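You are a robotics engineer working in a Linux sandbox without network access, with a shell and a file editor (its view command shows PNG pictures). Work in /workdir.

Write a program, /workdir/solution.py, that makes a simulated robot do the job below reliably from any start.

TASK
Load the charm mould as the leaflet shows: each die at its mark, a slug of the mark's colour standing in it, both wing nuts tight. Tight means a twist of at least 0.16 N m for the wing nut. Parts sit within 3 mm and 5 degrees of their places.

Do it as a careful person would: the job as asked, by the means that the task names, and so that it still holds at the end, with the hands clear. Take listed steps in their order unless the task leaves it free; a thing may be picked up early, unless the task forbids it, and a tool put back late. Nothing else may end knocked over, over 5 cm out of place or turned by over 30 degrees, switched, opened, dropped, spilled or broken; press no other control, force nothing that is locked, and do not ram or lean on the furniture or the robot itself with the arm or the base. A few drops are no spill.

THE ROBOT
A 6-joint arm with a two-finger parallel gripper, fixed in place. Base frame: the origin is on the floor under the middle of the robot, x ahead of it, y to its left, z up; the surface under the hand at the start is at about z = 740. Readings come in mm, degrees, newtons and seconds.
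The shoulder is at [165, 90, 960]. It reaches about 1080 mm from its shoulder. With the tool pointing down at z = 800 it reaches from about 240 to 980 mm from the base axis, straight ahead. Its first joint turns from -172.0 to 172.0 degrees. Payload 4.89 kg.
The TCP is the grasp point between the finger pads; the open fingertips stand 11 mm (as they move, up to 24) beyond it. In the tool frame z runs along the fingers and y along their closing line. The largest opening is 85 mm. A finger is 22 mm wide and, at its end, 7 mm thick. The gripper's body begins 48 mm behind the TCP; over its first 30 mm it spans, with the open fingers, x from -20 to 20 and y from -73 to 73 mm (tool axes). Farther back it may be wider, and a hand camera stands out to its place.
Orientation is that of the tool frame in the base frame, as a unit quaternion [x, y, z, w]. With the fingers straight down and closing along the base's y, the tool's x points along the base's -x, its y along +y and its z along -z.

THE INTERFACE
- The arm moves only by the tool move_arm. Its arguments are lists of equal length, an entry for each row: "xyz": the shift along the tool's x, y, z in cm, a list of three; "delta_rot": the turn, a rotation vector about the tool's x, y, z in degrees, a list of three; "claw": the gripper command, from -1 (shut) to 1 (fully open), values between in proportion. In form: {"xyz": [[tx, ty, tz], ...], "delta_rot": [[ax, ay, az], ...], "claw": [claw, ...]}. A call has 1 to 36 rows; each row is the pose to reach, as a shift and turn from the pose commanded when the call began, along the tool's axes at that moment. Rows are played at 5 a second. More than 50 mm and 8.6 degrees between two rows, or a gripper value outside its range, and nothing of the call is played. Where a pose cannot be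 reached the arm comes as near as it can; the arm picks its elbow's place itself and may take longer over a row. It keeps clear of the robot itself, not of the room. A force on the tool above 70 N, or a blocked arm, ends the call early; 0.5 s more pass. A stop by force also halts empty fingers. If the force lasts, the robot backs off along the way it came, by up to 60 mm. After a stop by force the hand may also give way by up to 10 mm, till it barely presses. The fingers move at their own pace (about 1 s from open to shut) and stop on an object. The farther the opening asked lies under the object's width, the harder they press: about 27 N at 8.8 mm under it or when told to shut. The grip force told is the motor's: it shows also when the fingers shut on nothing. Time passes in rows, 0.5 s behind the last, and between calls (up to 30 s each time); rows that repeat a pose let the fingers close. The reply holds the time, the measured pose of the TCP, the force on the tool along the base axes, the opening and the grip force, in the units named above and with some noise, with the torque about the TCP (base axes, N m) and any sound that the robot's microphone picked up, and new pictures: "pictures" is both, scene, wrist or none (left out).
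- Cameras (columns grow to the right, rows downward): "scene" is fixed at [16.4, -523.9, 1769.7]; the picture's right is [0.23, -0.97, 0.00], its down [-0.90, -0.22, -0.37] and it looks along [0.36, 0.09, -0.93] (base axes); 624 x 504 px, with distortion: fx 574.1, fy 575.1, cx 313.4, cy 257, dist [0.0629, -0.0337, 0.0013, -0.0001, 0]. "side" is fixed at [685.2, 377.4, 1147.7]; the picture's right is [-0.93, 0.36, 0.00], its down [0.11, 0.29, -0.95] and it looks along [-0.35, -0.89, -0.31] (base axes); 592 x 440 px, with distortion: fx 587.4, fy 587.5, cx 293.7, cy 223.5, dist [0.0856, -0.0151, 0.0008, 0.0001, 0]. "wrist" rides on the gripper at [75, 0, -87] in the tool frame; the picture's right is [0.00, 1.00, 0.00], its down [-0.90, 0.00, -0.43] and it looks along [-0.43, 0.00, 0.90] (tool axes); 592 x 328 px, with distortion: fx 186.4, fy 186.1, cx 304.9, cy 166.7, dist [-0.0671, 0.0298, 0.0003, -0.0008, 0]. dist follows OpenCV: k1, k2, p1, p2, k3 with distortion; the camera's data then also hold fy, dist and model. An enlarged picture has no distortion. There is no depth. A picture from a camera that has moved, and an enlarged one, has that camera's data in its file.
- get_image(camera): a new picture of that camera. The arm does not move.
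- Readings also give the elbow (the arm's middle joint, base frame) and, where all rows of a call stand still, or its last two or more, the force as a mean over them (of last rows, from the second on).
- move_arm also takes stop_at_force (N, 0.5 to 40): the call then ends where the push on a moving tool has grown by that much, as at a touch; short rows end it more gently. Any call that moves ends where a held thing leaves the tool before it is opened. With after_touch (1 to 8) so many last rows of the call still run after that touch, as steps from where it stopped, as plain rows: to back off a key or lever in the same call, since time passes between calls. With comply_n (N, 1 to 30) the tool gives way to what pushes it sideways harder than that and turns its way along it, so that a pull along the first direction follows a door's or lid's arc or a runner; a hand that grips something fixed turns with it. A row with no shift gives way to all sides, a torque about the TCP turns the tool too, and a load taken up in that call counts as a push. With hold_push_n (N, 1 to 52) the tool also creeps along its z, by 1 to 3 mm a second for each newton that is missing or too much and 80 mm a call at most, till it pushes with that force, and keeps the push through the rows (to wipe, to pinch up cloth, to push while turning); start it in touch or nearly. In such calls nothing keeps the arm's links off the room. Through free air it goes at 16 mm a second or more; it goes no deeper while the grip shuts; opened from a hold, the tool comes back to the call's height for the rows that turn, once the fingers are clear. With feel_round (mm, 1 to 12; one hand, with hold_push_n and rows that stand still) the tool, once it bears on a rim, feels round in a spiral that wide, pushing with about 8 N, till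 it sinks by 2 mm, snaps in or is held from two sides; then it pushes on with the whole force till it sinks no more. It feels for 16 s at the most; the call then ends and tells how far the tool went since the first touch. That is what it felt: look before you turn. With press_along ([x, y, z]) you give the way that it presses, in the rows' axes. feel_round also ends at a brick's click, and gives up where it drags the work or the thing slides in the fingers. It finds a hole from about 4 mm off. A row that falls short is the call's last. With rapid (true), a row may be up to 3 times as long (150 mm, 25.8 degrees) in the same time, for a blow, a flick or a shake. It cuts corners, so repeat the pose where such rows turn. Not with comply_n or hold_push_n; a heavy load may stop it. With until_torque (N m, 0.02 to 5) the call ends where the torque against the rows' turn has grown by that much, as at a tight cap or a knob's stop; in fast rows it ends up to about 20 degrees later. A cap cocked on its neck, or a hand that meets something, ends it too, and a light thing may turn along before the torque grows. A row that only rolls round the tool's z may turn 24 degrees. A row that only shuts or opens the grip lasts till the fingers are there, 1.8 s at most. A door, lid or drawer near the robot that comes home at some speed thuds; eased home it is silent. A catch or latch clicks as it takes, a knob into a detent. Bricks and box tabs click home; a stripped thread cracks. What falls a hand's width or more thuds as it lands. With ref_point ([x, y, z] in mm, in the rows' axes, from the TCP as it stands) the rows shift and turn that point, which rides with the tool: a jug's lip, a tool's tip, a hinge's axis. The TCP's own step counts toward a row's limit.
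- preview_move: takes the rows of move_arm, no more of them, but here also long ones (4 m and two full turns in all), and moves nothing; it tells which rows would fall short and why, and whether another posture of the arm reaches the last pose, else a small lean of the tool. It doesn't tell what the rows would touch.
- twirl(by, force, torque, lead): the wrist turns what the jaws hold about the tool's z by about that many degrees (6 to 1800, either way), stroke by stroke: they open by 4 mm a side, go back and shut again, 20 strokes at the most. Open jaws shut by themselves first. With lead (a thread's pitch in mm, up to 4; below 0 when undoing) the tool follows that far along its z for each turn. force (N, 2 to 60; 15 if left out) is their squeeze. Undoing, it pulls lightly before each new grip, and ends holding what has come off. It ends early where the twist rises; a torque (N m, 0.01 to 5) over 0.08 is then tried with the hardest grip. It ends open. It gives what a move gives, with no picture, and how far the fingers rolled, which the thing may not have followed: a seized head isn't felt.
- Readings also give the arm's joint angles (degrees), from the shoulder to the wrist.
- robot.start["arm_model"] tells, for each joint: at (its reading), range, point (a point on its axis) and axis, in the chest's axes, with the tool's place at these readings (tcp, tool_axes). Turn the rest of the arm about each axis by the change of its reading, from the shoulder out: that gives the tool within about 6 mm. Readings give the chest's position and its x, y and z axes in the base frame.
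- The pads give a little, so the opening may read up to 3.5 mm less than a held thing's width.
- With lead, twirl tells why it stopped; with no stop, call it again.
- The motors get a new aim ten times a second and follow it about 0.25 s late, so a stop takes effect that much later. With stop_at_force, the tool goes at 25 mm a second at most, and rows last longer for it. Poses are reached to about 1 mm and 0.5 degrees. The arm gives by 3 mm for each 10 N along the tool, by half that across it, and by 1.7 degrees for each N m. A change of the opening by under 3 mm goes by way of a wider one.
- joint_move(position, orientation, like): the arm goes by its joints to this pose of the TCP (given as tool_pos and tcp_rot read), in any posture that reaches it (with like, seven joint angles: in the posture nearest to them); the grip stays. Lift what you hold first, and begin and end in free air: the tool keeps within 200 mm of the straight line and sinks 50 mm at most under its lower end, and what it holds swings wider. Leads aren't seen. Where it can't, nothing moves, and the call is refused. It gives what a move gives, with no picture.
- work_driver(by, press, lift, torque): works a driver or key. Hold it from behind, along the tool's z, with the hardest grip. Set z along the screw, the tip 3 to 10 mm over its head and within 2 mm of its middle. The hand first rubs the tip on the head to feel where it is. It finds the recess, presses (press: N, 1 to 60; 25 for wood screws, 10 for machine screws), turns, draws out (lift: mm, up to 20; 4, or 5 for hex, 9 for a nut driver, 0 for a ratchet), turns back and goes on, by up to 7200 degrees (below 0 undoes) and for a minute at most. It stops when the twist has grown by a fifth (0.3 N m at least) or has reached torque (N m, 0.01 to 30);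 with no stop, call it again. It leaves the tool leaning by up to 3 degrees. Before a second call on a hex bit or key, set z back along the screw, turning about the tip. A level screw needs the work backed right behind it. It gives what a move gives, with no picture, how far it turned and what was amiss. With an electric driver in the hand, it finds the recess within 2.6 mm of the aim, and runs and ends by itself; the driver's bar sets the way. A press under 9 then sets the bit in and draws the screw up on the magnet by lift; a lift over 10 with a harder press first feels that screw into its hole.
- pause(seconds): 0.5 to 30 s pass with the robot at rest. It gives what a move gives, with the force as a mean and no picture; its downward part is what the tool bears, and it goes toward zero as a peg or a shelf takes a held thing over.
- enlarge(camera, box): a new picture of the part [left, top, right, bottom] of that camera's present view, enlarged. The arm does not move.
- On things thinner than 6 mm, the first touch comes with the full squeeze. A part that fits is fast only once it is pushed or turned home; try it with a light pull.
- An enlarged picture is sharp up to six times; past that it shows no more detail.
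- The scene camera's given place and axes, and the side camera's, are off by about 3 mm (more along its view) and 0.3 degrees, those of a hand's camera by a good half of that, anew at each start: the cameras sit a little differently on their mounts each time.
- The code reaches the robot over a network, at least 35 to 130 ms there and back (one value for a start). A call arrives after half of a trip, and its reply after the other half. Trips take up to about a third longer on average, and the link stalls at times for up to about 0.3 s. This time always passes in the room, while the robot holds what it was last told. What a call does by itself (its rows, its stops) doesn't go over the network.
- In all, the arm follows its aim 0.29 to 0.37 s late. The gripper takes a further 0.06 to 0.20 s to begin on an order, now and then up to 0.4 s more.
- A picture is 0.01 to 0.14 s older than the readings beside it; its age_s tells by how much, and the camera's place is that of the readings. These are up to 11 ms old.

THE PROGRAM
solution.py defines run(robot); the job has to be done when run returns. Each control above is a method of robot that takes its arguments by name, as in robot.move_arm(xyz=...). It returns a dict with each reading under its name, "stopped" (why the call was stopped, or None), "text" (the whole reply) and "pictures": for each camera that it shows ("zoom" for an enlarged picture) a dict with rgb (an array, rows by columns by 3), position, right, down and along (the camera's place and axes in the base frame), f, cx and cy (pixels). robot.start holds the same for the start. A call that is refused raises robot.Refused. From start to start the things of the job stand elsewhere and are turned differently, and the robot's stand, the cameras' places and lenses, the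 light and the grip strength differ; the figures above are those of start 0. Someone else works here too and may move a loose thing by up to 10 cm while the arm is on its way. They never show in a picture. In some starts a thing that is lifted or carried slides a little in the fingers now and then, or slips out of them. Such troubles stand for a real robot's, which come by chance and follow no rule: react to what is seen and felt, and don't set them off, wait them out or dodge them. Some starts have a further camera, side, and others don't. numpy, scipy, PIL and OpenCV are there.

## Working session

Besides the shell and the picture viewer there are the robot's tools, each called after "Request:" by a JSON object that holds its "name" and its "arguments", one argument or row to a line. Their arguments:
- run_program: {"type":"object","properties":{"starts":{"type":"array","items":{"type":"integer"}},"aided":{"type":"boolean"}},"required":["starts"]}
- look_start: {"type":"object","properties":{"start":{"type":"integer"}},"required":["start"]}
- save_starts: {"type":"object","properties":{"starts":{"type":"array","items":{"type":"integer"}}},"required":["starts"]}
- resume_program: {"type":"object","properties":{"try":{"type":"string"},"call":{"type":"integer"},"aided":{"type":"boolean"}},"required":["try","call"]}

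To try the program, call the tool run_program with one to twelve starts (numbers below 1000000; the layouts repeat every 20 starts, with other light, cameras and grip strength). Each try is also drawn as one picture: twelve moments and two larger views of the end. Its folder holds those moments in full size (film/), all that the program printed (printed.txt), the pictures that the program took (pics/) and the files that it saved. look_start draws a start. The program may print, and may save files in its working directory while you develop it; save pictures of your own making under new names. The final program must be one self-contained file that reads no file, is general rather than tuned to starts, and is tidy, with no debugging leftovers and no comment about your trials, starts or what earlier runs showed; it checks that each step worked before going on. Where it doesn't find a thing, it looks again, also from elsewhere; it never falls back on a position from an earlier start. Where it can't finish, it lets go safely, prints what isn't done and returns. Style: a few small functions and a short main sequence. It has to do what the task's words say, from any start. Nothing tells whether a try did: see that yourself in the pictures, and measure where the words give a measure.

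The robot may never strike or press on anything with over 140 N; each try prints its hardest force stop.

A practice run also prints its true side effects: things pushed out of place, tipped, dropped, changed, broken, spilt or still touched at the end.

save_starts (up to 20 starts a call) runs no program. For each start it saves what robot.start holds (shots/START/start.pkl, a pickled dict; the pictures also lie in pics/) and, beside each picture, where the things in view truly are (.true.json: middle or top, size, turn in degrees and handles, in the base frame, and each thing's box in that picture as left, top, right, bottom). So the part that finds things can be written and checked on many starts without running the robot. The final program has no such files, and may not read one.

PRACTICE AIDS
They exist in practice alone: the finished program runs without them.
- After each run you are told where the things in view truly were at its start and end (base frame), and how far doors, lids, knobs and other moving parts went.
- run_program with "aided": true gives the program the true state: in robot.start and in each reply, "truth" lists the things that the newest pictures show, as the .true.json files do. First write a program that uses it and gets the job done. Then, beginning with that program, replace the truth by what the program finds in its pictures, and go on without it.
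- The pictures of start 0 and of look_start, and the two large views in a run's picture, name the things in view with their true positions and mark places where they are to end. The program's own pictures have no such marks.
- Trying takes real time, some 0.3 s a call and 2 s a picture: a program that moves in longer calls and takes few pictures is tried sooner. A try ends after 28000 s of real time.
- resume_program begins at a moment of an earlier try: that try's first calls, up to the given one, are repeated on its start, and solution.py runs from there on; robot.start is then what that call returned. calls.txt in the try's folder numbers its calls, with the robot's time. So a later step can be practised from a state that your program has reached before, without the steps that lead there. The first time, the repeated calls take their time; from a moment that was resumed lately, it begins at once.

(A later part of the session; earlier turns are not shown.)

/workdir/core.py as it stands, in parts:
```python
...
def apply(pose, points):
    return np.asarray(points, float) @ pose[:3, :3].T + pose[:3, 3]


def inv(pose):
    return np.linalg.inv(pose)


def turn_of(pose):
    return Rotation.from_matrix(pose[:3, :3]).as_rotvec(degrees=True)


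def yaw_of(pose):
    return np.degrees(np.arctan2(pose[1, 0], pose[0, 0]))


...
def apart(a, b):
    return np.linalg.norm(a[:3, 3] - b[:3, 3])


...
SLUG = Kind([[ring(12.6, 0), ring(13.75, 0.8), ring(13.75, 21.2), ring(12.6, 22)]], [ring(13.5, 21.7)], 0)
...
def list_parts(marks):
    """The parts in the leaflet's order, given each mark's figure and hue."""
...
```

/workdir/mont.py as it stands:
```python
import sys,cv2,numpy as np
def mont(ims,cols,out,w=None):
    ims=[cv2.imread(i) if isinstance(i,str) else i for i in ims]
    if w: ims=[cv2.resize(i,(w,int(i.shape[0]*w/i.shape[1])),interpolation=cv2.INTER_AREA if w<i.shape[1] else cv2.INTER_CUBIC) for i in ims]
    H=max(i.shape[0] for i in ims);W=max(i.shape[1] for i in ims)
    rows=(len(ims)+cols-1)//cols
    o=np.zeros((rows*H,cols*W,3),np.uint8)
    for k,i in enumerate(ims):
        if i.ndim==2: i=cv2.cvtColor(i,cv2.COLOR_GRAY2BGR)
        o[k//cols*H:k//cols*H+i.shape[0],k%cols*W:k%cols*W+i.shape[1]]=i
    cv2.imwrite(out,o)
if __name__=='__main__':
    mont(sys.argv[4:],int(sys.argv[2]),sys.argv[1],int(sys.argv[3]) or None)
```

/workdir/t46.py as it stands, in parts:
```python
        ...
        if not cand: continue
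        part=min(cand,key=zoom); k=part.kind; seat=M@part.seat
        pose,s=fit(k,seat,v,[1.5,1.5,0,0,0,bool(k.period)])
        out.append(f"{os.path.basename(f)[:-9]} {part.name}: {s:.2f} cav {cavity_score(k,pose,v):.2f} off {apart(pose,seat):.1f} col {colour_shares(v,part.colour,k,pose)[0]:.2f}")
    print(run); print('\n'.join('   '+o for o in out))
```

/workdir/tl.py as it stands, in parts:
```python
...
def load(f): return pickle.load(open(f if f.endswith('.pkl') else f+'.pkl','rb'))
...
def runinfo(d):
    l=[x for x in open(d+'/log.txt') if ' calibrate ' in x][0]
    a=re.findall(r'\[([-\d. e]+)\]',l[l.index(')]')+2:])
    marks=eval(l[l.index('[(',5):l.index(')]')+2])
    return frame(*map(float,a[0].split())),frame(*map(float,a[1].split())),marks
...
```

Request:
{"name": "run_program", "arguments": {
  "starts": [710,711,712,713,714,715,716,717,718,719],
  "aided": false
}}

```text
start 710: the program ran to its end; ended at 1087 s after 522 calls; force stops 0; side effects: none; picture: runs/034_start710/film.png
truly, at the start (base frame, mm): flower die middle [505.0, 192.0, 751.0], turned 167.0 degrees; plastic slug middle [497.0, -242.0, 751.0], turned -103.0 degrees; star die middle [377.0, 79.0, 751.0], turned -105.0 degrees; plastic slug middle [604.0, -163.0, 751.0], turned -154.0 degrees; heart die middle [597.0, 216.0, 751.0], turned -95.0 degrees; plastic slug middle [373.0, -108.0, 751.0], turned -167.0 degrees; press bar middle [700.0, 2.0, 749.0], turned -91.0 degrees; die spring middle [726.0, -164.0, 752.0], turned 122.0 degrees; die spring middle [649.0, 0.0, 752.0], turned 164.0 degrees; wing nut middle [651.0, -312.0, 750.0], turned -44.0 degrees; wing nut middle [535.0, -328.0, 750.0], turned -11.0 degrees; mould base middle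 [553.0, -5.0, 792.0], turned -90.0 degrees; flower centre middle [530.0, 350.0, 746.0], turned -90.0 degrees; ladybird middle [600.0, 350.0, 746.0], turned -60.0 degrees; tall stem middle [750.0, 303.0, 818.0], turned -90.0 degrees; short stem middle [750.0, 349.0, 798.0], turned -90.0 degrees
truly, at the end (base frame, mm): flower die middle [561.0, 51.0, 765.0], turned -90.0 degrees; plastic slug middle [561.0, 50.0, 781.0], turned -147.0 degrees; star die middle [561.0, -4.0, 765.0], turned -90.0 degrees; plastic slug middle [561.0, -5.0, 781.0], turned -169.0 degrees; heart die middle [561.0, -60.0, 765.0], turned -90.0 degrees; plastic slug middle [562.0, -61.0, 781.0], turned 148.0 degrees; press bar middle [560.0, -4.0, 801.0], turned 90.0 degrees; die spring middle [560.0, -105.0, 822.0], turned 21.0 degrees; die spring middle [560.0, 96.0, 822.0], turned 88.0 degrees; wing nut middle [561.0, -104.0, 846.0], turned -90.0 degrees; wing nut middle [561.0, 96.0, 846.0], turned 90.0 degrees; mould base middle [554.0, -4.0, 792.0], turned -90.0 degrees; leaflet middle [885.0, -53.0, 873.0], turned -82.0 degrees
The mould is loaded and both wing nuts are tight.

start 711: the program ran to its end; ended at 1203 s after 623 calls; force stops 0; side effects: none; picture: runs/034_start711/film.png
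truly, at the start (base frame, mm): flower die middle [639.0, 195.0, 751.0], turned -12.0 degrees; plastic slug middle [622.0, -244.0, 751.0], turned 116.0 degrees; star die middle [539.0, 249.0, 751.0], turned -96.0 degrees; plastic slug middle [570.0, -218.0, 751.0], turned -10.0 degrees; heart die middle [733.0, 285.0, 751.0], turned 162.0 degrees; plastic slug middle [442.0, -73.0, 751.0], turned 28.0 degrees; press bar middle [762.0, 77.0, 749.0], turned -102.0 degrees; die spring middle [621.0, -179.0, 752.0], turned 62.0 degrees; die spring middle [534.0, -288.0, 752.0], turned -39.0 degrees; wing nut middle [688.0, -145.0, 750.0], turned -18.0 degrees; wing nut middle [654.0, -335.0, 750.0], turned -81.0 degrees; mould base middle [603.0, -5.0, 792.0], turned -90.0 degrees
truly, at the end (base frame, mm): flower die middle [610.0, 51.0, 765.0], turned -90.0 degrees; plastic slug middle [612.0, 50.0, 781.0], turned 69.0 degrees; star die middle [610.0, -5.0, 765.0], turned -90.0 degrees; plastic slug middle [612.0, -5.0, 781.0], turned -85.0 degrees; heart die middle [610.0, -61.0, 765.0], turned -90.0 degrees; plastic slug middle [612.0, -61.0, 781.0], turned -33.0 degrees; press bar middle [610.0, -5.0, 801.0], turned 90.0 degrees; die spring middle [610.0, -105.0, 822.0], turned 1.0 degrees; die spring middle [610.0, 95.0, 822.0], turned -85.0 degrees; wing nut middle [611.0, 95.0, 846.0], turned 90.0 degrees; wing nut middle [610.0, -105.0, 846.0], turned -95.0 degrees; mould base middle [604.0, -5.0, 792.0], turned -90.0 degrees; leaflet middle [951.0, 85.0, 873.0], turned -92.0 degrees
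slug for the flower: it is not where it was seen
The mould is loaded and both wing nuts are tight.

start 712: the program ran to its end; ended at 1196 s after 633 calls; force stops 0; side effects: none; picture: runs/034_start712/film.png
truly, at the start (base frame, mm): flower die middle [452.0, 284.0, 751.0], turned -137.0 degrees; plastic slug middle [618.0, -238.0, 751.0], turned -80.0 degrees; star die middle [428.0, 192.0, 751.0], turned -19.0 degrees; plastic slug middle [634.0, 52.0, 751.0], turned 179.0 degrees; heart die middle [736.0, 201.0, 751.0], turned -87.0 degrees; plastic slug middle [473.0, -44.0, 751.0], turned -130.0 degrees; press bar middle [568.0, -143.0, 749.0], turned 172.0 degrees; die spring middle [698.0, -62.0, 752.0], turned -72.0 degrees; die spring middle [572.0, -330.0, 752.0], turned -115.0 degrees; wing nut middle [670.0, -255.0, 750.0], turned -174.0 degrees; wing nut middle [481.0, -257.0, 750.0], turned -103.0 degrees; mould base middle [553.0, 45.0, 792.0], turned -90.0 degrees; tall stem middle [750.0, 353.0, 818.0], turned -90.0 degrees; flower centre middle [530.0, 400.0, 746.0], turned -90.0 degrees; ladybird middle [600.0, 400.0, 746.0], turned -60.0 degrees; leaflet middle [908.0, 66.0, 873.0], turned -94.0 degrees
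truly, at the end (base frame, mm): flower die middle [561.0, 101.0, 765.0], turned -90.0 degrees; plastic slug middle [561.0, 100.0, 781.0], turned 145.0 degrees; star die middle [561.0, 45.0, 765.0], turned -90.0 degrees; plastic slug middle [561.0, 44.0, 781.0], turned 104.0 degrees; heart die middle [561.0, -10.0, 765.0], turned -90.0 degrees; plastic slug middle [561.0, -12.0, 781.0], turned 169.0 degrees; press bar middle [561.0, 45.0, 801.0], turned -90.0 degrees; die spring middle [562.0, -55.0, 822.0], turned -176.0 degrees; die spring middle [561.0, 145.0, 822.0], turned 22.0 degrees; wing nut middle [561.0, -55.0, 846.0], turned 91.0 degrees; wing nut middle [561.0, 145.0, 846.0], turned 91.0 degrees; mould base middle [554.0, 45.0, 792.0], turned -90.0 degrees; leaflet middle [908.0, 66.0, 873.0], turned -94.0 degrees
The mould is loaded and both wing nuts are tight.

start 713: the program ran to its end; ended at 1198 s after 619 calls; force stops 0; side effects: none; picture: runs/034_start713/film.png
truly, at the start (base frame, mm): flower die middle [475.0, 213.0, 751.0], turned -161.0 degrees; plastic slug middle [430.0, -264.0, 751.0], turned -20.0 degrees; star die middle [349.0, 72.0, 751.0], turned 76.0 degrees; plastic slug middle [546.0, -213.0, 751.0], turned 147.0 degrees; heart die middle [609.0, 185.0, 751.0], turned -172.0 degrees; plastic slug middle [458.0, -92.0, 751.0], turned -93.0 degrees; press bar middle [750.0, -8.0, 749.0], turned 92.0 degrees; die spring middle [689.0, -341.0, 752.0], turned -117.0 degrees; die spring middle [714.0, -215.0, 752.0], turned 148.0 degrees; wing nut middle [665.0, -115.0, 750.0], turned -99.0 degrees; wing nut middle [590.0, -271.0, 750.0], turned -37.0 degrees; mould base middle [553.0, -5.0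, 792.0], turned -90.0 degrees; leaflet middle [893.0, 39.0, 873.0], turned -90.0 degrees; tall stem middle [750.0, 303.0, 818.0], turned -90.0 degrees
truly, at the end (base frame, mm): flower die middle [560.0, 52.0, 765.0], turned -90.0 degrees; plastic slug middle [557.0, 52.0, 781.0], turned -51.0 degrees; star die middle [560.0, -4.0, 765.0], turned -90.0 degrees; plastic slug middle [559.0, -4.0, 781.0], turned 102.0 degrees; heart die middle [560.0, -60.0, 765.0], turned -90.0 degrees; plastic slug middle [559.0, -61.0, 781.0], turned -152.0 degrees; press bar middle [560.0, -4.0, 801.0], turned 90.0 degrees; die spring middle [561.0, -104.0, 822.0], turned -157.0 degrees; die spring middle [561.0, 96.0, 822.0], turned 100.0 degrees; wing nut middle [560.0, -104.0, 846.0], turned -89.0 degrees; wing nut middle [560.0, 96.0, 846.0], turned 89.0 degrees; mould base middle [553.0, -4.0, 792.0], turned -90.0 degrees; leaflet middle [893.0, 39.0, 873.0], turned -90.0 degrees
The mould is loaded and both wing nuts are tight.

start 714: the program ran to its end; ended at 1129 s after 544 calls; force stops 0; side effects: none; picture: runs/034_start714/film.png
truly, at the start (base frame, mm): flower die middle [672.0, -165.0, 751.0], turned 14.0 degrees; plastic slug middle [396.0, -469.0, 751.0], turned -81.0 degrees; star die middle [538.0, -168.0, 751.0], turned 1.0 degrees; plastic slug middle [477.0, -592.0, 751.0], turned 168.0 degrees; heart die middle [814.0, -339.0, 751.0], turned 22.0 degrees; plastic slug middle [469.0, -649.0, 751.0], turned -120.0 degrees; press bar middle [759.0, -561.0, 749.0], turned -136.0 degrees; die spring middle [446.0, -497.0, 752.0], turned -178.0 degrees; die spring middle [655.0, -592.0, 752.0], turned 18.0 degrees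; wing nut middle [503.0, -712.0, 750.0], turned 132.0 degrees; wing nut middle [359.0, -695.0, 750.0], turned -145.0 degrees
truly, at the end (base frame, mm): flower die middle [644.0, -431.0, 765.0], turned -135.0 degrees; plastic slug middle [644.0, -431.0, 781.0], turned -171.0 degrees; star die middle [604.0, -470.0, 765.0], turned -135.0 degrees; plastic slug middle [605.0, -470.0, 781.0], turned 122.0 degrees; heart die middle [565.0, -510.0, 765.0], turned -135.0 degrees; plastic slug middle [564.0, -510.0, 781.0], turned 165.0 degrees; press bar middle [605.0, -471.0, 801.0], turned 45.0 degrees; die spring middle [534.0, -541.0, 822.0], turned 138.0 degrees; die spring middle [676.0, -400.0, 822.0], turned 138.0 degrees; wing nut middle [534.0, -541.0, 846.0], turned 46.0 degrees; wing nut middle [676.0, -400.0, 846.0], turned 45.0 degrees; mould base middle [600.0, -465.0, 792.0], turned -135.0 degrees; leaflet middle [885.0, -694.0, 873.0], turned -136.0 degrees
The mould is loaded and both wing nuts are tight.

start 715: the program ran to its end; ended at 1494 s after 707 calls; force stops 0; side effects: none; picture: runs/034_start715/film.png
truly, at the start (base frame, mm): flower die middle [744.0, -355.0, 751.0], turned -91.0 degrees; plastic slug middle [336.0, -653.0, 751.0], turned 114.0 degrees; star die middle [666.0, -291.0, 751.0], turned 24.0 degrees; plastic slug middle [360.0, -556.0, 751.0], turned 52.0 degrees; heart die middle [830.0, -331.0, 751.0], turned 91.0 degrees; plastic slug middle [370.0, -471.0, 751.0], turned 112.0 degrees; press bar middle [648.0, -536.0, 749.0], turned -112.0 degrees; die spring middle [366.0, -697.0, 752.0], turned -11.0 degrees; die spring middle [470.0, -647.0, 752.0], turned 146.0 degrees; wing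 nut middle [441.0, -783.0, 750.0], turned -23.0 degrees; wing nut middle [369.0, -792.0, 750.0], turned -72.0 degrees; flower centre middle [764.0, -198.0, 746.0], turned -135.0 degrees; flower centre middle [813.0, -148.0, 746.0], turned -135.0 degrees; flower centre middle [863.0, -99.0, 746.0], turned -135.0 degrees; ladybird middle [813.0, -247.0, 746.0], turned -105.0 degrees; flower centre middle [863.0, -198.0, 746.0], turned -135.0 degrees
truly, at the end (base frame, mm): flower die middle [573.0, -431.0, 765.0], turned -135.0 degrees; plastic slug middle [573.0, -432.0, 781.0], turned 24.0 degrees; star die middle [534.0, -471.0, 765.0], turned -135.0 degrees; plastic slug middle [534.0, -472.0, 781.0], turned 7.0 degrees; heart die middle [494.0, -510.0, 765.0], turned -135.0 degrees; plastic slug middle [494.0, -511.0, 781.0], turned 67.0 degrees; press bar middle [533.0, -470.0, 801.0], turned -135.0 degrees; die spring middle [462.0, -541.0, 822.0], turned -57.0 degrees; die spring middle [604.0, -399.0, 822.0], turned 32.0 degrees; wing nut middle [463.0, -541.0, 846.0], turned -135.0 degrees; wing nut middle [605.0, -400.0, 846.0], turned 46.0 degrees; mould base middle [529.0, -466.0, 792.0], turned -135.0 degrees; leaflet middle [733.0, -743.0, 873.0], turned -127.0 degrees
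The mould is loaded and both wing nuts are tight.

start 716: the program ran to its end; ended at 1180 s after 650 calls; force stops 0; side effects: none; picture: runs/034_start716/film.png
truly, at the start (base frame, mm): flower die middle [642.0, -311.0, 751.0], turned 43.0 degrees; plastic slug middle [382.0, -735.0, 751.0], turned -32.0 degrees; star die middle [454.0, -312.0, 751.0], turned -4.0 degrees; plastic slug middle [436.0, -649.0, 751.0], turned -172.0 degrees; heart die middle [673.0, -576.0, 751.0], turned -23.0 degrees; plastic slug middle [305.0, -667.0, 751.0], turned 164.0 degrees; press bar middle [544.0, -670.0, 749.0], turned -117.0 degrees; die spring middle [396.0, -821.0, 752.0], turned -66.0 degrees; die spring middle [378.0, -446.0, 752.0], turned -141.0 degrees; wing nut middle [347.0, -592.0, 750.0], turned 44.0 degrees; wing nut middle [200.0, -660.0, 750.0], turned -95.0 degrees; flower centre middle [728.0, -234.0, 746.0], turned -135.0 degrees; flower centre middle [778.0, -184.0, 746.0], turned -135.0 degrees; ladybird middle [778.0, -283.0, 746.0], turned -105.0 degrees; flower centre middle [827.0, -135.0, 746.0], turned -135.0 degrees; flower centre middle [827.0, -234.0, 746.0], turned -135.0 degrees
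truly, at the end (base frame, mm): flower die middle [538.0, -467.0, 765.0], turned -135.0 degrees; plastic slug middle [538.0, -467.0, 781.0], turned -95.0 degrees; star die middle [499.0, -507.0, 765.0], turned -135.0 degrees; plastic slug middle [500.0, -507.0, 781.0], turned 127.0 degrees; heart die middle [459.0, -546.0, 765.0], turned -135.0 degrees; plastic slug middle [459.0, -547.0, 781.0], turned 89.0 degrees; press bar middle [500.0, -507.0, 801.0], turned -135.0 degrees; die spring middle [429.0, -578.0, 822.0], turned -157.0 degrees; die spring middle [571.0, -436.0, 822.0], turned 158.0 degrees; wing nut middle [570.0, -436.0, 846.0], turned 44.0 degrees; wing nut middle [428.0, -577.0, 846.0], turned -134.0 degrees; mould base middle [494.0, -501.0, 792.0], turned -135.0 degrees; leaflet middle [673.0, -789.0, 873.0], turned -133.0 degrees
press bar: it is not where it was seen
The mould is loaded and both wing nuts are tight.

start 717: the program ran to its end; ended at 1130 s after 587 calls; force stops 0; side effects: none; picture: runs/034_start717/film.png
truly, at the start (base frame, mm): flower die middle [583.0, 162.0, 751.0], turned 166.0 degrees; plastic slug middle [660.0, -253.0, 751.0], turned 13.0 degrees; star die middle [513.0, 199.0, 751.0], turned 34.0 degrees; plastic slug middle [615.0, -179.0, 751.0], turned 123.0 degrees; heart die middle [648.0, 284.0, 751.0], turned -32.0 degrees; plastic slug middle [517.0, -197.0, 751.0], turned -150.0 degrees; press bar middle [762.0, 46.0, 749.0], turned 94.0 degrees; die spring middle [574.0, -181.0, 752.0], turned 172.0 degrees; die spring middle [497.0, 22.0, 752.0], turned 6.0 degrees; wing nut middle [704.0, -186.0, 750.0], turned -17.0 degrees; wing nut middle [739.0, -294.0, 750.0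], turned 107.0 degrees; mould base middle [603.0, -5.0, 792.0], turned -90.0 degrees
truly, at the end (base frame, mm): flower die middle [610.0, 51.0, 765.0], turned -90.0 degrees; plastic slug middle [609.0, 51.0, 781.0], turned -2.0 degrees; star die middle [610.0, -4.0, 765.0], turned -90.0 degrees; plastic slug middle [609.0, -5.0, 781.0], turned 63.0 degrees; heart die middle [611.0, -61.0, 765.0], turned -90.0 degrees; plastic slug middle [610.0, -61.0, 781.0], turned 105.0 degrees; press bar middle [611.0, -5.0, 801.0], turned 90.0 degrees; die spring middle [612.0, -104.0, 822.0], turned -158.0 degrees; die spring middle [611.0, 96.0, 822.0], turned -68.0 degrees; wing nut middle [610.0, 95.0, 846.0], turned 90.0 degrees; wing nut middle [611.0, -105.0, 846.0], turned 90.0 degrees; mould base middle [604.0, -5.0, 792.0], turned -90.0 degrees; leaflet middle [949.0, -111.0, 873.0], turned -91.0 degrees
flower die: it is not where it was seen
The mould is loaded and both wing nuts are tight.

start 718: the program ran to its end; ended at 1114 s after 581 calls; force stops 0; side effects: none; picture: runs/034_start718/film.png
truly, at the start (base frame, mm): flower die middle [500.0, -397.0, 751.0], turned -34.0 degrees; plastic slug middle [273.0, -668.0, 751.0], turned 4.0 degrees; star die middle [412.0, -364.0, 751.0], turned -144.0 degrees; plastic slug middle [446.0, -691.0, 751.0], turned -64.0 degrees; heart die middle [674.0, -416.0, 751.0], turned -112.0 degrees; plastic slug middle [206.0, -651.0, 751.0], turned 84.0 degrees; press bar middle [578.0, -629.0, 749.0], turned -163.0 degrees; die spring middle [376.0, -730.0, 752.0], turned -79.0 degrees; die spring middle [411.0, -778.0, 752.0], turned 159.0 degrees; wing nut middle [470.0, -806.0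, 750.0], turned 65.0 degrees; wing nut middle [227.0, -845.0, 750.0], turned 89.0 degrees; flower centre middle [707.0, -255.0, 746.0], turned -135.0 degrees; flower centre middle [757.0, -205.0, 746.0], turned -135.0 degrees; flower centre middle [658.0, -304.0, 746.0], turned -135.0 degrees; flower centre middle [757.0, -304.0, 746.0], turned -135.0 degrees; flower centre middle [806.0, -255.0, 746.0], turned -135.0 degrees
truly, at the end (base frame, mm): flower die middle [467.0, -538.0, 765.0], turned -136.0 degrees; plastic slug middle [467.0, -537.0, 781.0], turned -26.0 degrees; star die middle [427.0, -577.0, 765.0], turned -135.0 degrees; plastic slug middle [428.0, -578.0, 781.0], turned -95.0 degrees; heart die middle [388.0, -616.0, 765.0], turned -135.0 degrees; plastic slug middle [389.0, -616.0, 781.0], turned 38.0 degrees; press bar middle [427.0, -577.0, 801.0], turned 45.0 degrees; die spring middle [498.0, -506.0, 822.0], turned -141.0 degrees; die spring middle [357.0, -647.0, 822.0], turned 100.0 degrees; wing nut middle [499.0, -507.0, 846.0], turned 45.0 degrees; wing nut middle [357.0, -647.0, 846.0], turned 46.0 degrees; mould base middle [423.0, -572.0, 792.0], turned -135.0 degrees; leaflet middle [625.0, -848.0, 873.0], turned -137.0 degrees
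The mould is loaded and both wing nuts are tight.

start 719: the program ran to its end; ended at 1260 s after 630 calls; force stops 0; side effects: none; picture: runs/034_start719/film.png
truly, at the start (base frame, mm): flower die middle [720.0, -479.0, 751.0], turned 152.0 degrees; plastic slug middle [368.0, -676.0, 751.0], turned -149.0 degrees; star die middle [537.0, -325.0, 751.0], turned 113.0 degrees; plastic slug middle [428.0, -652.0, 751.0], turned 122.0 degrees; heart die middle [741.0, -369.0, 751.0], turned 178.0 degrees; plastic slug middle [354.0, -626.0, 751.0], turned 61.0 degrees; press bar middle [609.0, -649.0, 749.0], turned 35.0 degrees; die spring middle [771.0, -557.0, 752.0], turned -162.0 degrees; die spring middle [392.0, -534.0, 752.0], turned -172.0 degrees; wing nut middle [492.0, -757.0, 750.0], turned 163.0 degrees; wing nut middle [517.0, -813.0, 750.0], turned -113.0 degrees
truly, at the end (base frame, mm): flower die middle [609.0, -468.0, 765.0], turned -135.0 degrees; plastic slug middle [609.0, -468.0, 781.0], turned 147.0 degrees; star die middle [569.0, -507.0, 765.0], turned -135.0 degrees; plastic slug middle [570.0, -508.0, 781.0], turned 77.0 degrees; heart die middle [530.0, -547.0, 765.0], turned -135.0 degrees; plastic slug middle [529.0, -546.0, 781.0], turned -13.0 degrees; press bar middle [569.0, -506.0, 801.0], turned -135.0 degrees; die spring middle [498.0, -577.0, 822.0], turned 32.0 degrees; die spring middle [640.0, -435.0, 822.0], turned 143.0 degrees; wing nut middle [640.0, -436.0, 846.0], turned -134.0 degrees; wing nut middle [499.0, -577.0, 846.0], turned -135.0 degrees; mould base middle [564.0, -502.0, 792.0], turned -135.0 degrees; leaflet middle [811.0, -733.0, 873.0], turned -131.0 degrees
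The mould is loaded and both wing nuts are tight.
```

```bash
cd /workdir && python3 - <<'E'
s=open('t46.py').read()
s=s.replace("part=min(cand,key=zoom); k=part.kind; seat=M@part.seat","""cand=[q for q in cand if q.kind is SLUG] or cand
        part=min(cand,key=zoom); k=part.kind; seat=M@part.seat""")
s=s.replace("off {apart(pose,seat):.1f}","off {(inv(seat)@pose)[:2,3]}").replace("print(run);","print(run,M[:3,3],yaw_of(M),mount[:3,3],turn_of(mount));")
s=s.replace("        out.append(","        if k is SLUG and s>0.45: out.append(")
open('t47.py','w').write(s)
E
python3 t47.py runs/034_start713 runs/034_start711 runs/033_start604 runs/033_start607
```

```text
runs/034_start713 [552.4   -2.95 740.64] -89.91404811032734 [-0.7   0.63 -2.83] [0.12 0.27 0.04]
   240 slug for the flower: 0.70 cav 1.00 off [-0.16 -1.61] col 0.98
   270 slug for the star: 0.75 cav 1.00 off [-0.04 -0.39] col 1.00
   271 slug for the flower: 0.70 cav 1.00 off [-0.14 -1.57] col 0.98
   308 slug for the heart: 0.77 cav 1.00 off [0.44 0.04] col 0.95
   309 slug for the flower: 0.70 cav 1.00 off [-0.16 -1.57] col 0.97
   310 slug for the star: 0.72 cav 1.00 off [-0.03 -0.42] col 1.00
runs/034_start711 [603.82  -4.55 740.16] -90.36464710406058 [-0.6  -0.27 -1.77] [ 0.17 -0.17  0.1 ]
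   237 slug for the flower: 0.71 cav 1.00 off [0.43 0.49] col 0.97
   275 slug for the star: 0.74 cav 1.00 off [-0.19 -0.02] col 1.00
   276 slug for the flower: 0.70 cav 1.00 off [0.41 0.49] col 0.97
   310 slug for the heart: 0.75 cav 1.00 off [0.12 0.35] col 0.96
   311 slug for the flower: 0.70 cav 1.00 off [0.4  0.57] col 0.97
   312 slug for the star: 0.74 cav 1.00 off [-0.32  0.02] col 1.00
runs/033_start604 [ 603.98 -105.32  740.38] -89.18330517180678 [-1.01  0.6   3.45] [-0.05  0.27 -0.52]
   205 slug for the flower: 0.73 cav 1.00 off [ 0.09 -0.48] col 0.98
   246 slug for the star: 0.75 cav 1.00 off [-0.42 -0.71] col 1.00
   247 slug for the flower: 0.73 cav 1.00 off [ 0.22 -0.36] col 0.98
   280 slug for the heart: 0.77 cav 1.00 off [0.04 0.51] col 0.95
   281 slug for the flower: 0.73 cav 1.00 off [ 0.07 -0.33] col 0.98
   282 slug for the star: 0.73 cav 1.00 off [-0.54 -0.78] col 1.00
runs/033_start607 [603.72  44.02 739.59] -89.4840956208877 [-0.64 -1.52  1.3 ] [-0.07  0.18 -0.31]
   190 slug for the flower: 0.64 cav 1.00 off [ 0.55 -0.51] col 0.98
   220 slug for the star: 0.70 cav 1.00 off [ 0.55 -0.  ] col 1.00
   221 slug for the flower: 0.65 cav 1.00 off [ 0.69 -0.5 ] col 0.98
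   255 slug for the heart: 0.74 cav 1.00 off [0.82 0.63] col 0.94
   256 slug for the flower: 0.68 cav 1.00 off [ 0.76 -0.56] col 0.98
   257 slug for the star: 0.68 cav 1.00 off [ 0.73 -0.34] col 1.00
```

```bash
cd /workdir && cat tl.py | head -30; cat > t48.py <<'E'
"slug/die/bar/mould positions over time in the mould's frame (truth)"
from tl import *
import sys
np.set_printoptions(precision=1,suppress=True,linewidth=220)
for d in sys.argv[1:]:
    M=runinfo(d)[0]; print(d)
    for f in sorted(glob.glob(d+'/k*.pkl')):
        if not any(k in f for k in('seat_slug_for_the_heart','held_BAR','seat_press','seat_left','seat_right','held_SPRING')): continue
        D=load(f); o={}
        for t in D['truth']:
            c=apply(inv(M),np.array(t['centre'])+D['offset'])
            if 'slug' in t['name'] and abs(t['centre'][2]-781)<2: k=int(round(c[0]/56)); o['s%d'%k]=c[:2]-[56*k,7]
            if t['name']=='mould base': o['M']=c[:2]
            if t['name']=='press bar' and t['centre'][2]>790: o['B']=c[:2]-[0,7]
        print('  ',f.split('/')[-1][1:-4][:18].ljust(18),*[f"{k}{v}" for k,v in sorted(o.items())])
E
python3 t48.py runs/031_start40[0-5] | head -70
```

```text
from core import *
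import core,pickle,glob,time
from mont import mont
np.set_printoptions(precision=2,suppress=True,linewidth=200)
def load(f): return pickle.load(open(f if f.endswith('.pkl') else f+'.pkl','rb'))
def draw(view,items,rgb=None,k=1):
    im=np.ascontiguousarray(np.uint8(np.clip(np.exp(view.light)-8,0,255))[...,::-1])
    im=cv2.resize(im,None,fx=k,fy=k,interpolation=cv2.INTER_CUBIC)
    for kind,pose,*s in items:
        p,_=outline(kind,pose,view)
        uv=(view.project(apply(pose,p))+.5)*k-.5
        for u,v in uv:
            if 0<=u<im.shape[1]-1 and 0<=v<im.shape[0]-1: im[int(round(v)),int(round(u))]=(0,255,0)
        if s: cv2.putText(im,s[0] if isinstance(s[0],str) else f'{s[0]:.2f}',tuple(int(x) for x in np.clip(uv.min(0),[0,12],[540*k,320*k])),0,.45,(255,255,255))
    return im
def kind_of(n):
    return DIES[n.split()[0]] if n.endswith(' die') else {'slug':SLUG,'spring':SPRING,'bar':BAR,'nut':NUT}.get(n.split()[-1])
def tpose(t): return frame(*t['centre'][:2],740,rz=t['yaw'])
import json
def pic(f):
    f=f.replace('.png','').replace('.json',''); c=json.load(open(f+'.json')); c['rgb']=cv2.imread(f+'.png')[...,::-1]; return c
import re
def runinfo(d):
    l=[x for x in open(d+'/log.txt') if ' calibrate ' in x][0]
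    a=re.findall(r'\[([-\d. e]+)\]',l[l.index(')]')+2:])
    marks=eval(l[l.index('[(',5):l.index(')]')+2])
    return frame(*map(float,a[0].split())),frame(*map(float,a[1].split())),marks
def mkbench(d,seated=()):
    mould,mount,marks=runinfo(d); b=Bench(None); b.mould=mould; b.parts=list_parts(marks)
    for p in b.parts: p.seated=p.name in seated
runs/031_start400
   0256_seat_slug_for M[-0.3  0.5] s-1[0.5 0.3] s0[ 0.4 -0.1] s1[1.  0.1]
   0280_held_BAR      B[-0.3 -0.9] M[-0.3  0.5] s-1[0.5 0.3] s0[ 0.4 -0.1] s1[1.  0.1]
   0289_seat_press_ba B[-0.3  0.6] M[-0.3  0.5] s-1[0.5 0.3] s0[ 0.4 -0.1] s1[1.7 0.8]
   0307_held_SPRING   B[-0.3  0.6] M[-0.3  0.5] s-1[0.5 0.3] s0[ 0.4 -0.1] s1[1.7 0.8]
   0312_held_SPRING   B[-0.3  0.6] M[-0.3  0.5] s-1[0.5 0.3] s0[ 0.4 -0.1] s1[1.7 0.8]
   0322_seat_left_spr B[-0.3  0.6] M[-0.3  0.5] s-1[0.5 0.3] s0[ 0.4 -0.1] s1[0.9 1.5]
   0342_held_SPRING   B[-0.3  0.6] M[-0.3  0.5] s-1[0.5 0.3] s0[ 0.4 -0.1] s1[0.9 1.5]
   0357_seat_right_sp B[-0.3  0.6] M[-0.3  0.5] s-1[0.5 0.3] s0[ 0.4 -0.1] s1[0.9 1.5]
runs/031_start401
   0283_seat_slug_for M[-0.1  0.1] s-1[ 1.5 -0.2] s0[1.3 0.1] s1[ 0.5 -0.2]
   0306_held_BAR      B[-0.8 -0.6] M[-0.1  0.1] s-1[ 1.4 -0.2] s0[1.3 0.1] s1[ 0.5 -0.2]
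   0321_seat_press_ba B[ 0.6 -0.6] M[-0.1  0.1] s-1[ 1.5 -0.2] s0[1.3 0.1] s1[1.2 0.5]
   0338_held_SPRING   B[ 0.6 -0.6] M[-0.1  0.1] s-1[ 1.5 -0.2] s0[1.3 0.1] s1[1.2 0.5]
   0349_seat_left_spr B[ 0.6 -0.6] M[-0.1  0.1] s-1[ 1.5 -0.2] s0[1.3 0.1] s1[1.2 0.5]
   0367_held_SPRING   B[ 0.6 -0.6] M[-0.1  0.1] s-1[ 1.4 -0.2] s0[1.3 0.1] s1[1.2 0.5]
   0373_held_SPRING   B[ 0.6 -0.6] M[-0.1  0.1] s-1[ 1.5 -0.2] s0[1.3 0.1] s1[1.2 0.5]
   0383_seat_right_sp B[-0.1  0.1] M[-0.1  0.1] s-1[ 1.5 -0.2] s0[1.3 0.1] s1[0.5 1.2]
runs/031_start402
   0209_seat_slug_for M[-0.3 -0.3] s-1[0.7 0.7] s0[ 0.7 -0.3] s1[-0.3  0.8]
   0231_held_BAR      B[0.7 0.7] M[-0.3 -0.3] s-1[0.7 0.7] s0[ 0.7 -0.3] s1[-0.3  0.8]
   0241_seat_press_ba B[ 0.7 -0.3] M[-0.3 -0.3] s-1[0.7 0.7] s0[ 0.7 -0.3] s1[-0.3  0.8]
   0262_seat_left_spr B[ 0.7 -0.3] M[-0.3 -0.3] s-1[0.7 0.7] s0[ 0.7 -0.3] s1[-0.3  0.8]
   0279_held_SPRING   B[ 0.7 -0.3] M[-0.3 -0.3] s-1[0.7 0.7] s0[ 0.7 -0.3] s1[-0.3  0.8]
   0289_seat_left_spr B[ 0.7 -0.3] M[-0.3 -0.3] s-1[0.7 0.7] s0[ 0.7 -0.3] s1[0.7 0.8]
   0307_held_SPRING   B[ 0.7 -0.3] M[-0.3 -0.3] s-1[0.7 0.7] s0[ 0.7 -0.3] s1[0.7 0.8]
   0315_held_SPRING   B[ 0.7 -0.3] M[-0.3 -0.3] s-1[0.7 0.7] s0[ 0.7 -0.3] s1[0.7 0.8]
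   0324_seat_right_sp B[ 0.7 -0.3] M[-0.3 -0.3] s-1[0.7 0.7] s0[ 0.7 -0.3] s1[-0.3  0.8]
runs/031_start403
   0215_seat_slug_for M[0.  0.1] s-1[0. 0.] s0[0.  0.1] s1[1.  0.3]
   0237_held_BAR      B[0.  0.1] M[0.  0.1] s-1[0. 0.] s0[0.  0.1] s1[1.  0.2]
   0242_held_BAR      B[0.  0.1] M[0.  0.1] s-1[0. 0.] s0[0.  0.1] s1[1.  0.2]
   0251_seat_press_ba B[-0.   0.1] M[0.  0.1] s-1[-0.  0.] s0[-0.   0.1] s1[1.  0.2]
   0267_held_SPRING   B[-0.   0.1] M[0.  0.1] s-1[-0.  0.] s0[-0.   0.1] s1[1.  0.2]
   0282_seat_left_spr B[-0.   0.1] M[-0.   0.1] s-1[-0.  0.] s0[-0.   0.1] s1[1.  0.2]
   0299_held_SPRING   B[-0.   0.1] M[-0.   0.1] s-1[-0.  0.] s0[-0.   0.1] s1[1.  0.2]
   0308_seat_right_sp B[-0.   0.1] M[0.  0.1] s-1[-0.  0.] s0[-0.   0.1] s1[1.  0.2]
runs/031_start404
   0234_seat_slug_for M[ 0.1 -0. ] s-1[0.  0.6] s0[ 0.1 -0. ] s1[1.1 0.3]
   0255_held_BAR      B[ 0.1 -1.1] M[ 0.1 -0.1] s-1[0.1 0.6] s0[ 0.1 -0.1] s1[1.1 0.3]
   0267_seat_press_ba B[-0.9 -0.1] M[ 0.1 -0.1] s-1[-0.9  0.6] s0[ 0.1 -0.1] s1[1.1 0.3]
   0286_held_SPRING   B[-0.9 -0.1] M[ 0.1 -0. ] s-1[-0.9  0.6] s0[ 0.1 -0. ] s1[1.1 0.3]
   0296_held_SPRING   B[-0.9 -0.1] M[ 0.1 -0. ] s-1[-0.9  0.6] s0[0.1 1. ] s1[1.1 0.3]
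   0300_held_SPRING   B[-0.9 -0. ] M[ 0.1 -0. ] s-1[-0.9  0.6] s0[0.1 1. ] s1[1.1 0.3]
   0310_seat_left_spr B[0.1 1. ] M[0.1 1. ] s-1[0.  1.6] s0[0.1 1. ] s1[1.1 1.3]
   0326_held_SPRING   B[0.1 1. ] M[0.1 1. ] s-1[0.  1.6] s0[0.1 1. ] s1[1.1 1.3]
   0338_seat_right_sp B[0.1 1. ] M[0.1 1. ] s-1[0.1 1.6] s0[0.1 1. ] s1[1.1 0.3]
runs/031_start405
   0258_seat_slug_for M[ 0.  -0.2] s-1[-0.   0.5] s0[ 1.  -0.2] s1[-0.   0.2]
   0282_held_BAR      B[-0.  -0.2] M[ 0.  -0.2] s-1[-0.   0.5] s0[ 1.  -0.1] s1[-0.   0.2]
   0291_seat_press_ba B[-1.  -0.2] M[ 0.  -0.2] s-1[-0.   0.5] s0[ 1.  -0.2] s1[-0.   0.2]
   0307_held_SPRING   B[-1.  -0.2] M[ 0.  -0.2] s-1[-0.   0.5] s0[ 1.  -0.2] s1[-0.   0.2]
   0316_held_SPRING   B[-1.  -0.2] M[ 0.  -0.2] s-1[-0.   0.5] s0[ 1.  -0.2] s1[-0.   0.2]
   0325_seat_left_spr B[-1.  -0.2] M[ 0.  -0.2] s-1[-0.   0.5] s0[ 1.  -0.1] s1[-0.   0.2]
   0345_held_SPRING   B[-1.  -0.2] M[ 0.  -0.1] s-1[-0.   0.5] s0[ 1.  -0.1] s1[-0.   0.2]
   0349_held_SPRING   B[-1.  -0.2] M[ 0.  -0.1] s-1[-0.   0.5] s0[ 1.  -0.1] s1[-0.   0.2]
   0358_seat_right_sp B[-1.  -0.2] M[ 0.  -0.1] s-1[-0.   0.5] s0[ 1.  -0.1] s1[-0.   0.2]
```

```bash
cd /workdir && cat > t49.py <<'E'
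from tl import *
A=[]
for d in sorted(glob.glob('runs/031_*')):
    L=open(d+'/log.txt').read().split('\n'); calls={}
    for l in L:
        m=re.match(r'\s+\[(\d+)\] (\w+) (\d+) (\{.*?\}) t\S+ (\[.*?\]) j6 (\S+) F(\[.*?\]) T(\[.*?\]) g(\S+)',l)
        if m: calls[int(m.group(1))]=(m.group(4),np.array(eval(m.group(5))),eval(m.group(7)),float(m.group(9)))
    for i,l in enumerate(L):
        m=re.match(r'\[(\d+)\] insert (slug.*) True',l)
        if not m: continue
        n=int(m.group(1))
        H=[f for f in sorted(glob.glob(d+'/k*held_SLUG.pkl')) if int(f.split('/k')[1][:4])<=n][-1]; h=load(H); nh=int(H.split('/k')[1][:4])
        Sf=[f for f in sorted(glob.glob(d+'/k*seat_'+m.group(2).replace(' ','_')+'.pkl')) if int(f.split('/k')[1][:4])>n][0]; s=load(Sf)
        M=s['mould']; k=[p for p in list_parts(runinfo(d)[2]) if p.name==m.group(2)][0]; seat=M@k.seat
        loc=lambda p:apply(inv(seat),p)[:2]
        at=lambda c:h['pose'][:3,3]+calls[c][1]-calls[max(q for q in calls if q<=nh)][1]
        print(d[-3:],n,n-nh,'before',loc(at(n)),'opened',loc(at(n+1)),'seen',loc(s['pose'][:3,3]),'F',calls[n][2],'toolx',(M[:3,:3].T@h['tool'][:3,0])[:2].round())
        A.append(np.r_[loc(at(n)),loc(at(n+1)),loc(s['pose'][:3,3])])
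A=np.array(A); print(A.mean(0),A.std(0)); print('seen-before',(A[:,4:]-A[:,:2]).mean(0),(A[:,4:]-A[:,:2]).std(0)); print('seen-opened',(A[:,4:]-A[:,2:4]).mean(0),(A[:,4:]-A[:,2:4]).std(0))
E
python3 t49.py; sed -n 175,200p runs/034_start713/calls.txt | tr '\n' ';'; ls runs/034_start713/pics | grep png | sort -n | sed -n 36,50p | tr '\n' ' '
```

```text
400 190 8 before [-0.02  0.4 ] opened [0.06 0.33] seen [0.86 0.01] F [-0.37, 0.4, 4.04] toolx [-1. -0.]
400 217 5 before [-0.08 -0.86] opened [-0.08 -0.86] seen [ 0.46 -0.62] F [0.12, 0.4, 2.1] toolx [-1.  0.]
400 250 7 before [0.69 0.34] opened [0.69 0.34] seen [ 1.53 -0.02] F [0.05, 0.54, 3.07] toolx [-1. -0.]
401 173 20 before [ 0.42 -0.41] opened [ 0.21 -0.19] seen [ 1.23 -0.2 ] F [-0.15, 0.27, 2.77] toolx [-1.  0.]
401 242 20 before [0.51 0.18] opened [0.79 0.17] seen [0.6  0.09] F [-0.15, 0.45, 2.48] toolx [-1.  0.]
401 277 9 before [0.13 0.61] opened [0.06 0.68] seen [0.3  0.87] F [-0.1, 0.88, 3.79] toolx [-1. -0.]
402 137 3 before [-0.12  0.39] opened [-0.02  0.49] seen [0.87 0.32] F [-0.27, -0.37, 1.28] toolx [-1.  0.]
402 170 13 before [ 0.38 -0.45] opened [ 0.18 -0.25] seen [ 0.76 -0.45] F [-0.12, 0.14, 1.16] toolx [-1.  0.]
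402 203 10 before [-0.81  0.52] opened [-0.91  0.62] seen [0.29 0.87] F [-0.08, 0.24, 1.52] toolx [-1. -0.]
403 150 7 before [-0.13  0.21] opened [-0.03  0.11] seen [-0.04 -0.01] F [-0.21, -0.14, 1.35] toolx [-1.  0.]
403 181 8 before [ 0. -0.] opened [ 0.  -0.3] seen [ 0.24 -0.46] F [0.08, -0.02, 1.37] toolx [-1.  0.]
403 209 5 before [-0.04 -0.58] opened [-0.04 -0.58] seen [ 0.44 -0.43] F [0.16, 0.05, 0.18] toolx [-1. -0.]
404 159 12 before [-0.17 -0.11] opened [-0.17 -0.11] seen [-0.39  0.31] F [-0.54, -0.18, 2.9] toolx [-1. -0.]
404 201 12 before [0.18 0.06] opened [0.18 0.06] seen [-0.11  0.38] F [-0.18, 0.12, 2.51] toolx [-1.  0.]
404 228 4 before [0.12 0.48] opened [0.22 0.38] seen [0.76 0.05] F [-0.53, 0.5, 1.86] toolx [-1.  0.]
405 178 8 before [-0.47  0.59] opened [-0.47  0.49] seen [-0.41  0.76] F [-0.3, 0.0, 1.69] toolx [1. 0.]
405 218 7 before [ 0.44 -0.35] opened [ 0.44 -0.15] seen [ 0.64 -0.04] F [0.02, 0.23, 1.02] toolx [-1.  0.]
405 252 9 before [-0.67 -0.14] opened [-0.67 -0.14] seen [-0.01 -0.19] F [-0.36, 0.33, 3.07] toolx [-1. -0.]
406 141 3 before [-0.25 -0.16] opened [-0.11 -0.02] seen [ 0.31 -0.03] F [-0.19, 0.23, 1.64] toolx [-1.  0.]
406 169 7 before [0.48 0.11] opened [0.41 0.32] seen [1.04 0.53] F [0.06, 0.44, 1.82] toolx [-1.  0.]
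406 193 3 before [ 0.19 -0.58] opened [ 0.12 -0.51] seen [ 1.7  -0.69] F [-0.27, 1.12, 3.47] toolx [-1. -0.]
407 152 8 before [ 0.36 -0.04] opened [ 0.36 -0.04] seen [0.21 0.15] F [-0.16, 0.27, 1.73] toolx [-1.  0.]
407 186 11 before [-0.54 -0.03] opened [-0.54  0.07] seen [-0.45 -0.2 ] F [0.0, 0.04, 0.94] toolx [-1. -0.]
407 219 5 before [ 0.37 -0.29] opened [ 0.37 -0.49] seen [ 0.4  -0.63] F [0.11, 0.38, 1.85] toolx [-1.  0.]
408 166 7 before [-0.42  0.27] opened [-0.42  0.12] seen [0.06 0.18] F [-0.13, -0.21, 1.23] toolx [-1.  0.]
408 191 4 before [0.09 0.79] opened [0.09 0.79] seen [ 0.77 -0.06] F [-0.05, 0.47, 3.03] toolx [-1. -0.]
408 218 3 before [1.16 0.15] opened [1.16 0.15] seen [1.89 0.15] F [-0.28, 0.79, 2.77] toolx [-1.  0.]
409 141 8 before [0.09 0.02] opened [ 0.02 -0.06] seen [ 0.32 -0.89] F [-0.04, 0.32, 2.24] toolx [-1. -0.]
409 164 3 before [ 0.67 -0.25] opened [-0.11 -0.6 ] seen [ 1.07 -0.67] F [-0.02, 0.29, 2.18] toolx [-1.  0.]
409 193 5 before [0.   0.12] opened [0.   0.12] seen [ 0.45 -0.12] F [-0.52, 0.66, 2.6] toolx [-1.  0.]
[ 0.09  0.03  0.06  0.03  0.53 -0.03] [0.42 0.39 0.42 0.4  0.58 0.45]
seen-before [ 0.44 -0.07] [0.4  0.34]
seen-opened [ 0.47 -0.07] [0.45 0.29]
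175 308.3 s move_arm;176 308.5 s enlarge;177 310.1 s move_arm;178 311.1 s move_arm;179 312.6 s move_arm;180 313.5 s move_arm;181 315.1 s move_arm;182 316.5 s move_arm;183 318.1 s move_arm;184 322.7 s move_arm;185 327.3 s move_arm;186 328.3 s move_arm;187 328.4 s enlarge;188 329.8 s move_arm;189 330.8 s move_arm;190 332.1 s move_arm;191 333.3 s move_arm;192 334.3 s move_arm;193 335.3 s move_arm;194 336.3 s move_arm;195 337.3 s move_arm;196 338.2 s move_arm;197 339.2 s move_arm;198 340.4 s move_arm;199 341.8 s move_arm;200 343.2 s move_arm;160_zoom.png 165_zoom.png 177_zoom.png 186_zoom.png 196_zoom.png 197_zoom.png 199_zoom.png 200_zoom.png 202_zoom.png 205_zoom.png 206_zoom.png 210_zoom.png 222_zoom.png 239_zoom.png 240_zoom.png 
```

```bash
cd /workdir && python3 - <<'E'
import re
L=open('runs/031_start401/log.txt').read().split('\n')
for lo,hi in((153,174),(222,243)):
    for l in L:
        m=re.match(r'\s+\[(\d+)\]',l)
        if m and lo<=int(m.group(1))<=hi: print(re.sub(r"'press_along.*?\]|T\[.*?\]|move_arm|stop_at_|_push_n|j6 \S+| t\d\S+",'',l)[:120])
    print()
E
```

```text
    [154]  1 {'force': 8} [574.0, -500.2, 811.7]  F[-0.3, 0.1, 0.4]  g13.5 
    [155]  1 {'force': 8} [572.5, -500.8, 812.7]  F[-0.9, 0.4, 0.2]  g13.5 
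    [156]  4 {'force': 6} [571.4, -501.1, 804.0]  F[-0.7, 0.3, 0.1]  g13.5 
    [157]  2 {'hold': 4, } [571.7, -501.3, 803.5]  F[-0.29, 0.41, 3.69]  g13.5 
    [158]  1 {} [571.2, -501.1, 803.5]  F[1.5, -0.4, 1.7]  g13.5 
    [159]  1 {'force': 8} [572.2, -501.7, 803.5]  F[0.2, 0.2, 0.0]  g13.5 
    [160]  1 {'force': 8} [572.7, -500.8, 804.5]  F[-0.4, 0.4, 0.0]  g13.5 
    [161]  1 {'force': 6} [573.4, -500.8, 803.4]  F[0.7, 0.2, -0.9]  g13.5 
    [162]  2 {'hold': 4, } [573.5, -501.2, 803.3]  F[-0.08, 0.94, 4.26]  g13.5 
    [163]  1 {} [572.8, -500.9, 803.3]  F[0.5, -0.1, 2.2]  g13.5 
    [164]  1 {'force': 8} [572.6, -500.8, 803.3]  F[-0.4, -0.6, 0.5]  g13.5 
    [165]  1 {'force': 8} [572.6, -501.1, 805.1]  F[0.5, 0.8, 0.5]  g13.5 
    [166]  1 {'force': 6} [573.5, -501.3, 803.5]  F[-0.2, 0.1, -0.4]  g13.5 
    [167]  2 {'hold': 4, } [573.8, -501.5, 803.4]  F[-0.17, 0.38, 4.34]  g13.5 
    [168]  1 {} [572.7, -500.3, 803.5]  F[-0.3, -1.3, 2.7]  g13.5 
    [169]  1 {'force': 8} [572.2, -500.7, 803.5]  F[0.6, -0.2, -0.2]  g13.5 
    [170]  1 {'force': 8} [573.4, -501.6, 803.5]  F[0.0, -0.3, 0.0]  g13.5 
    [171]  1 {'force': 8} [572.1, -501.0, 805.3]  F[0.1, 0.8, 0.4]  g13.5 
    [172]  1 {'force': 6} [572.1, -501.1, 804.3]  F[0.5, 0.8, 0.3]  g13.5 
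    [173]  2 {'hold': 4, } [572.3, -501.1, 803.4]  F[-0.15, 0.27, 2.77]  g13.5 
    [174]  2 {} [572.6, -501.1, 800.4]  F[-0.1, 0.24, 0.98]  g22.0 

    [223]  1 {'force': 8} [533.2, -542.3, 813.6]  F[0.2, 0.1, 0.6]  g13.8 
    [224]  1 {'force': 8} [532.6, -541.1, 813.5]  F[-0.8, 0.4, -0.4]  g13.8 
    [225]  3 {'force': 6} [532.1, -540.1, 805.1]  F[0.2, 0.6, -0.3]  g13.8 
    [226]  2 {'hold': 4, } [532.1, -540.2, 803.5]  F[-0.04, 0.2, 2.05]  g13.8 
    [227]  1 {} [532.7, -539.3, 803.6]  F[-0.3, 1.4, 0.2]  g13.8 
    [228]  1 {'force': 8} [531.9, -540.9, 805.3]  F[0.2, -0.4, 0.4]  g13.8 
    [229]  1 {'force': 8} [533.0, -541.7, 806.0]  F[-0.2, -0.5, 0.0]  g13.8 
    [230]  1 {'force': 8} [531.9, -541.6, 804.9]  F[0.3, -0.3, -0.6]  g13.8 
    [231]  1 {'force': 8} [532.8, -541.6, 805.9]  F[0.1, 0.0, -0.1]  g13.8 
    [232]  1 {'force': 6} [532.9, -541.5, 804.9]  F[-0.6, 0.4, 1.3]  g13.8 
    [233]  2 {'hold': 4, } [533.2, -541.9, 803.3]  F[-0.03, 0.24, 2.57]  g13.8 
    [234]  1 {} [533.2, -541.9, 803.4]  F[-1.1, -1.1, 0.3]  g13.8 
    [235]  1 {'force': 8} [532.4, -540.7, 805.5]  F[-0.3, -0.1, -0.2]  g13.8 
    [236]  1 {'force': 8} [533.3, -541.9, 805.4]  F[1.0, 0.1, 0.8]  g13.8 
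    [237]  1 {'force': 8} [532.0, -541.3, 805.6]  F[-0.1, -0.7, 0.0]  g13.8 
    [238]  1 {'force': 8} [532.6, -540.8, 805.6]  F[-1.0, 0.6, 0.3]  g13.8 
    [239]  1 {'force': 8} [532.2, -541.9, 805.9]  F[-0.5, -0.1, -0.5]  g13.8 
    [240]  1 {'force': 8} [532.2, -541.7, 805.9]  F[0.4, 0.3, 0.6]  g13.8 
    [241]  1 {'force': 6} [532.2, -541.4, 804.2]  F[0.0, -0.5, 0.2]  g13.8 
    [242]  2 {'hold': 4, } [532.4, -541.6, 803.4]  F[-0.15, 0.45, 2.48]  g13.8 
    [243]  2 {} [532.2, -541.8, 800.8]  F[0.25, -0.15, 1.1]  g22.2 
```

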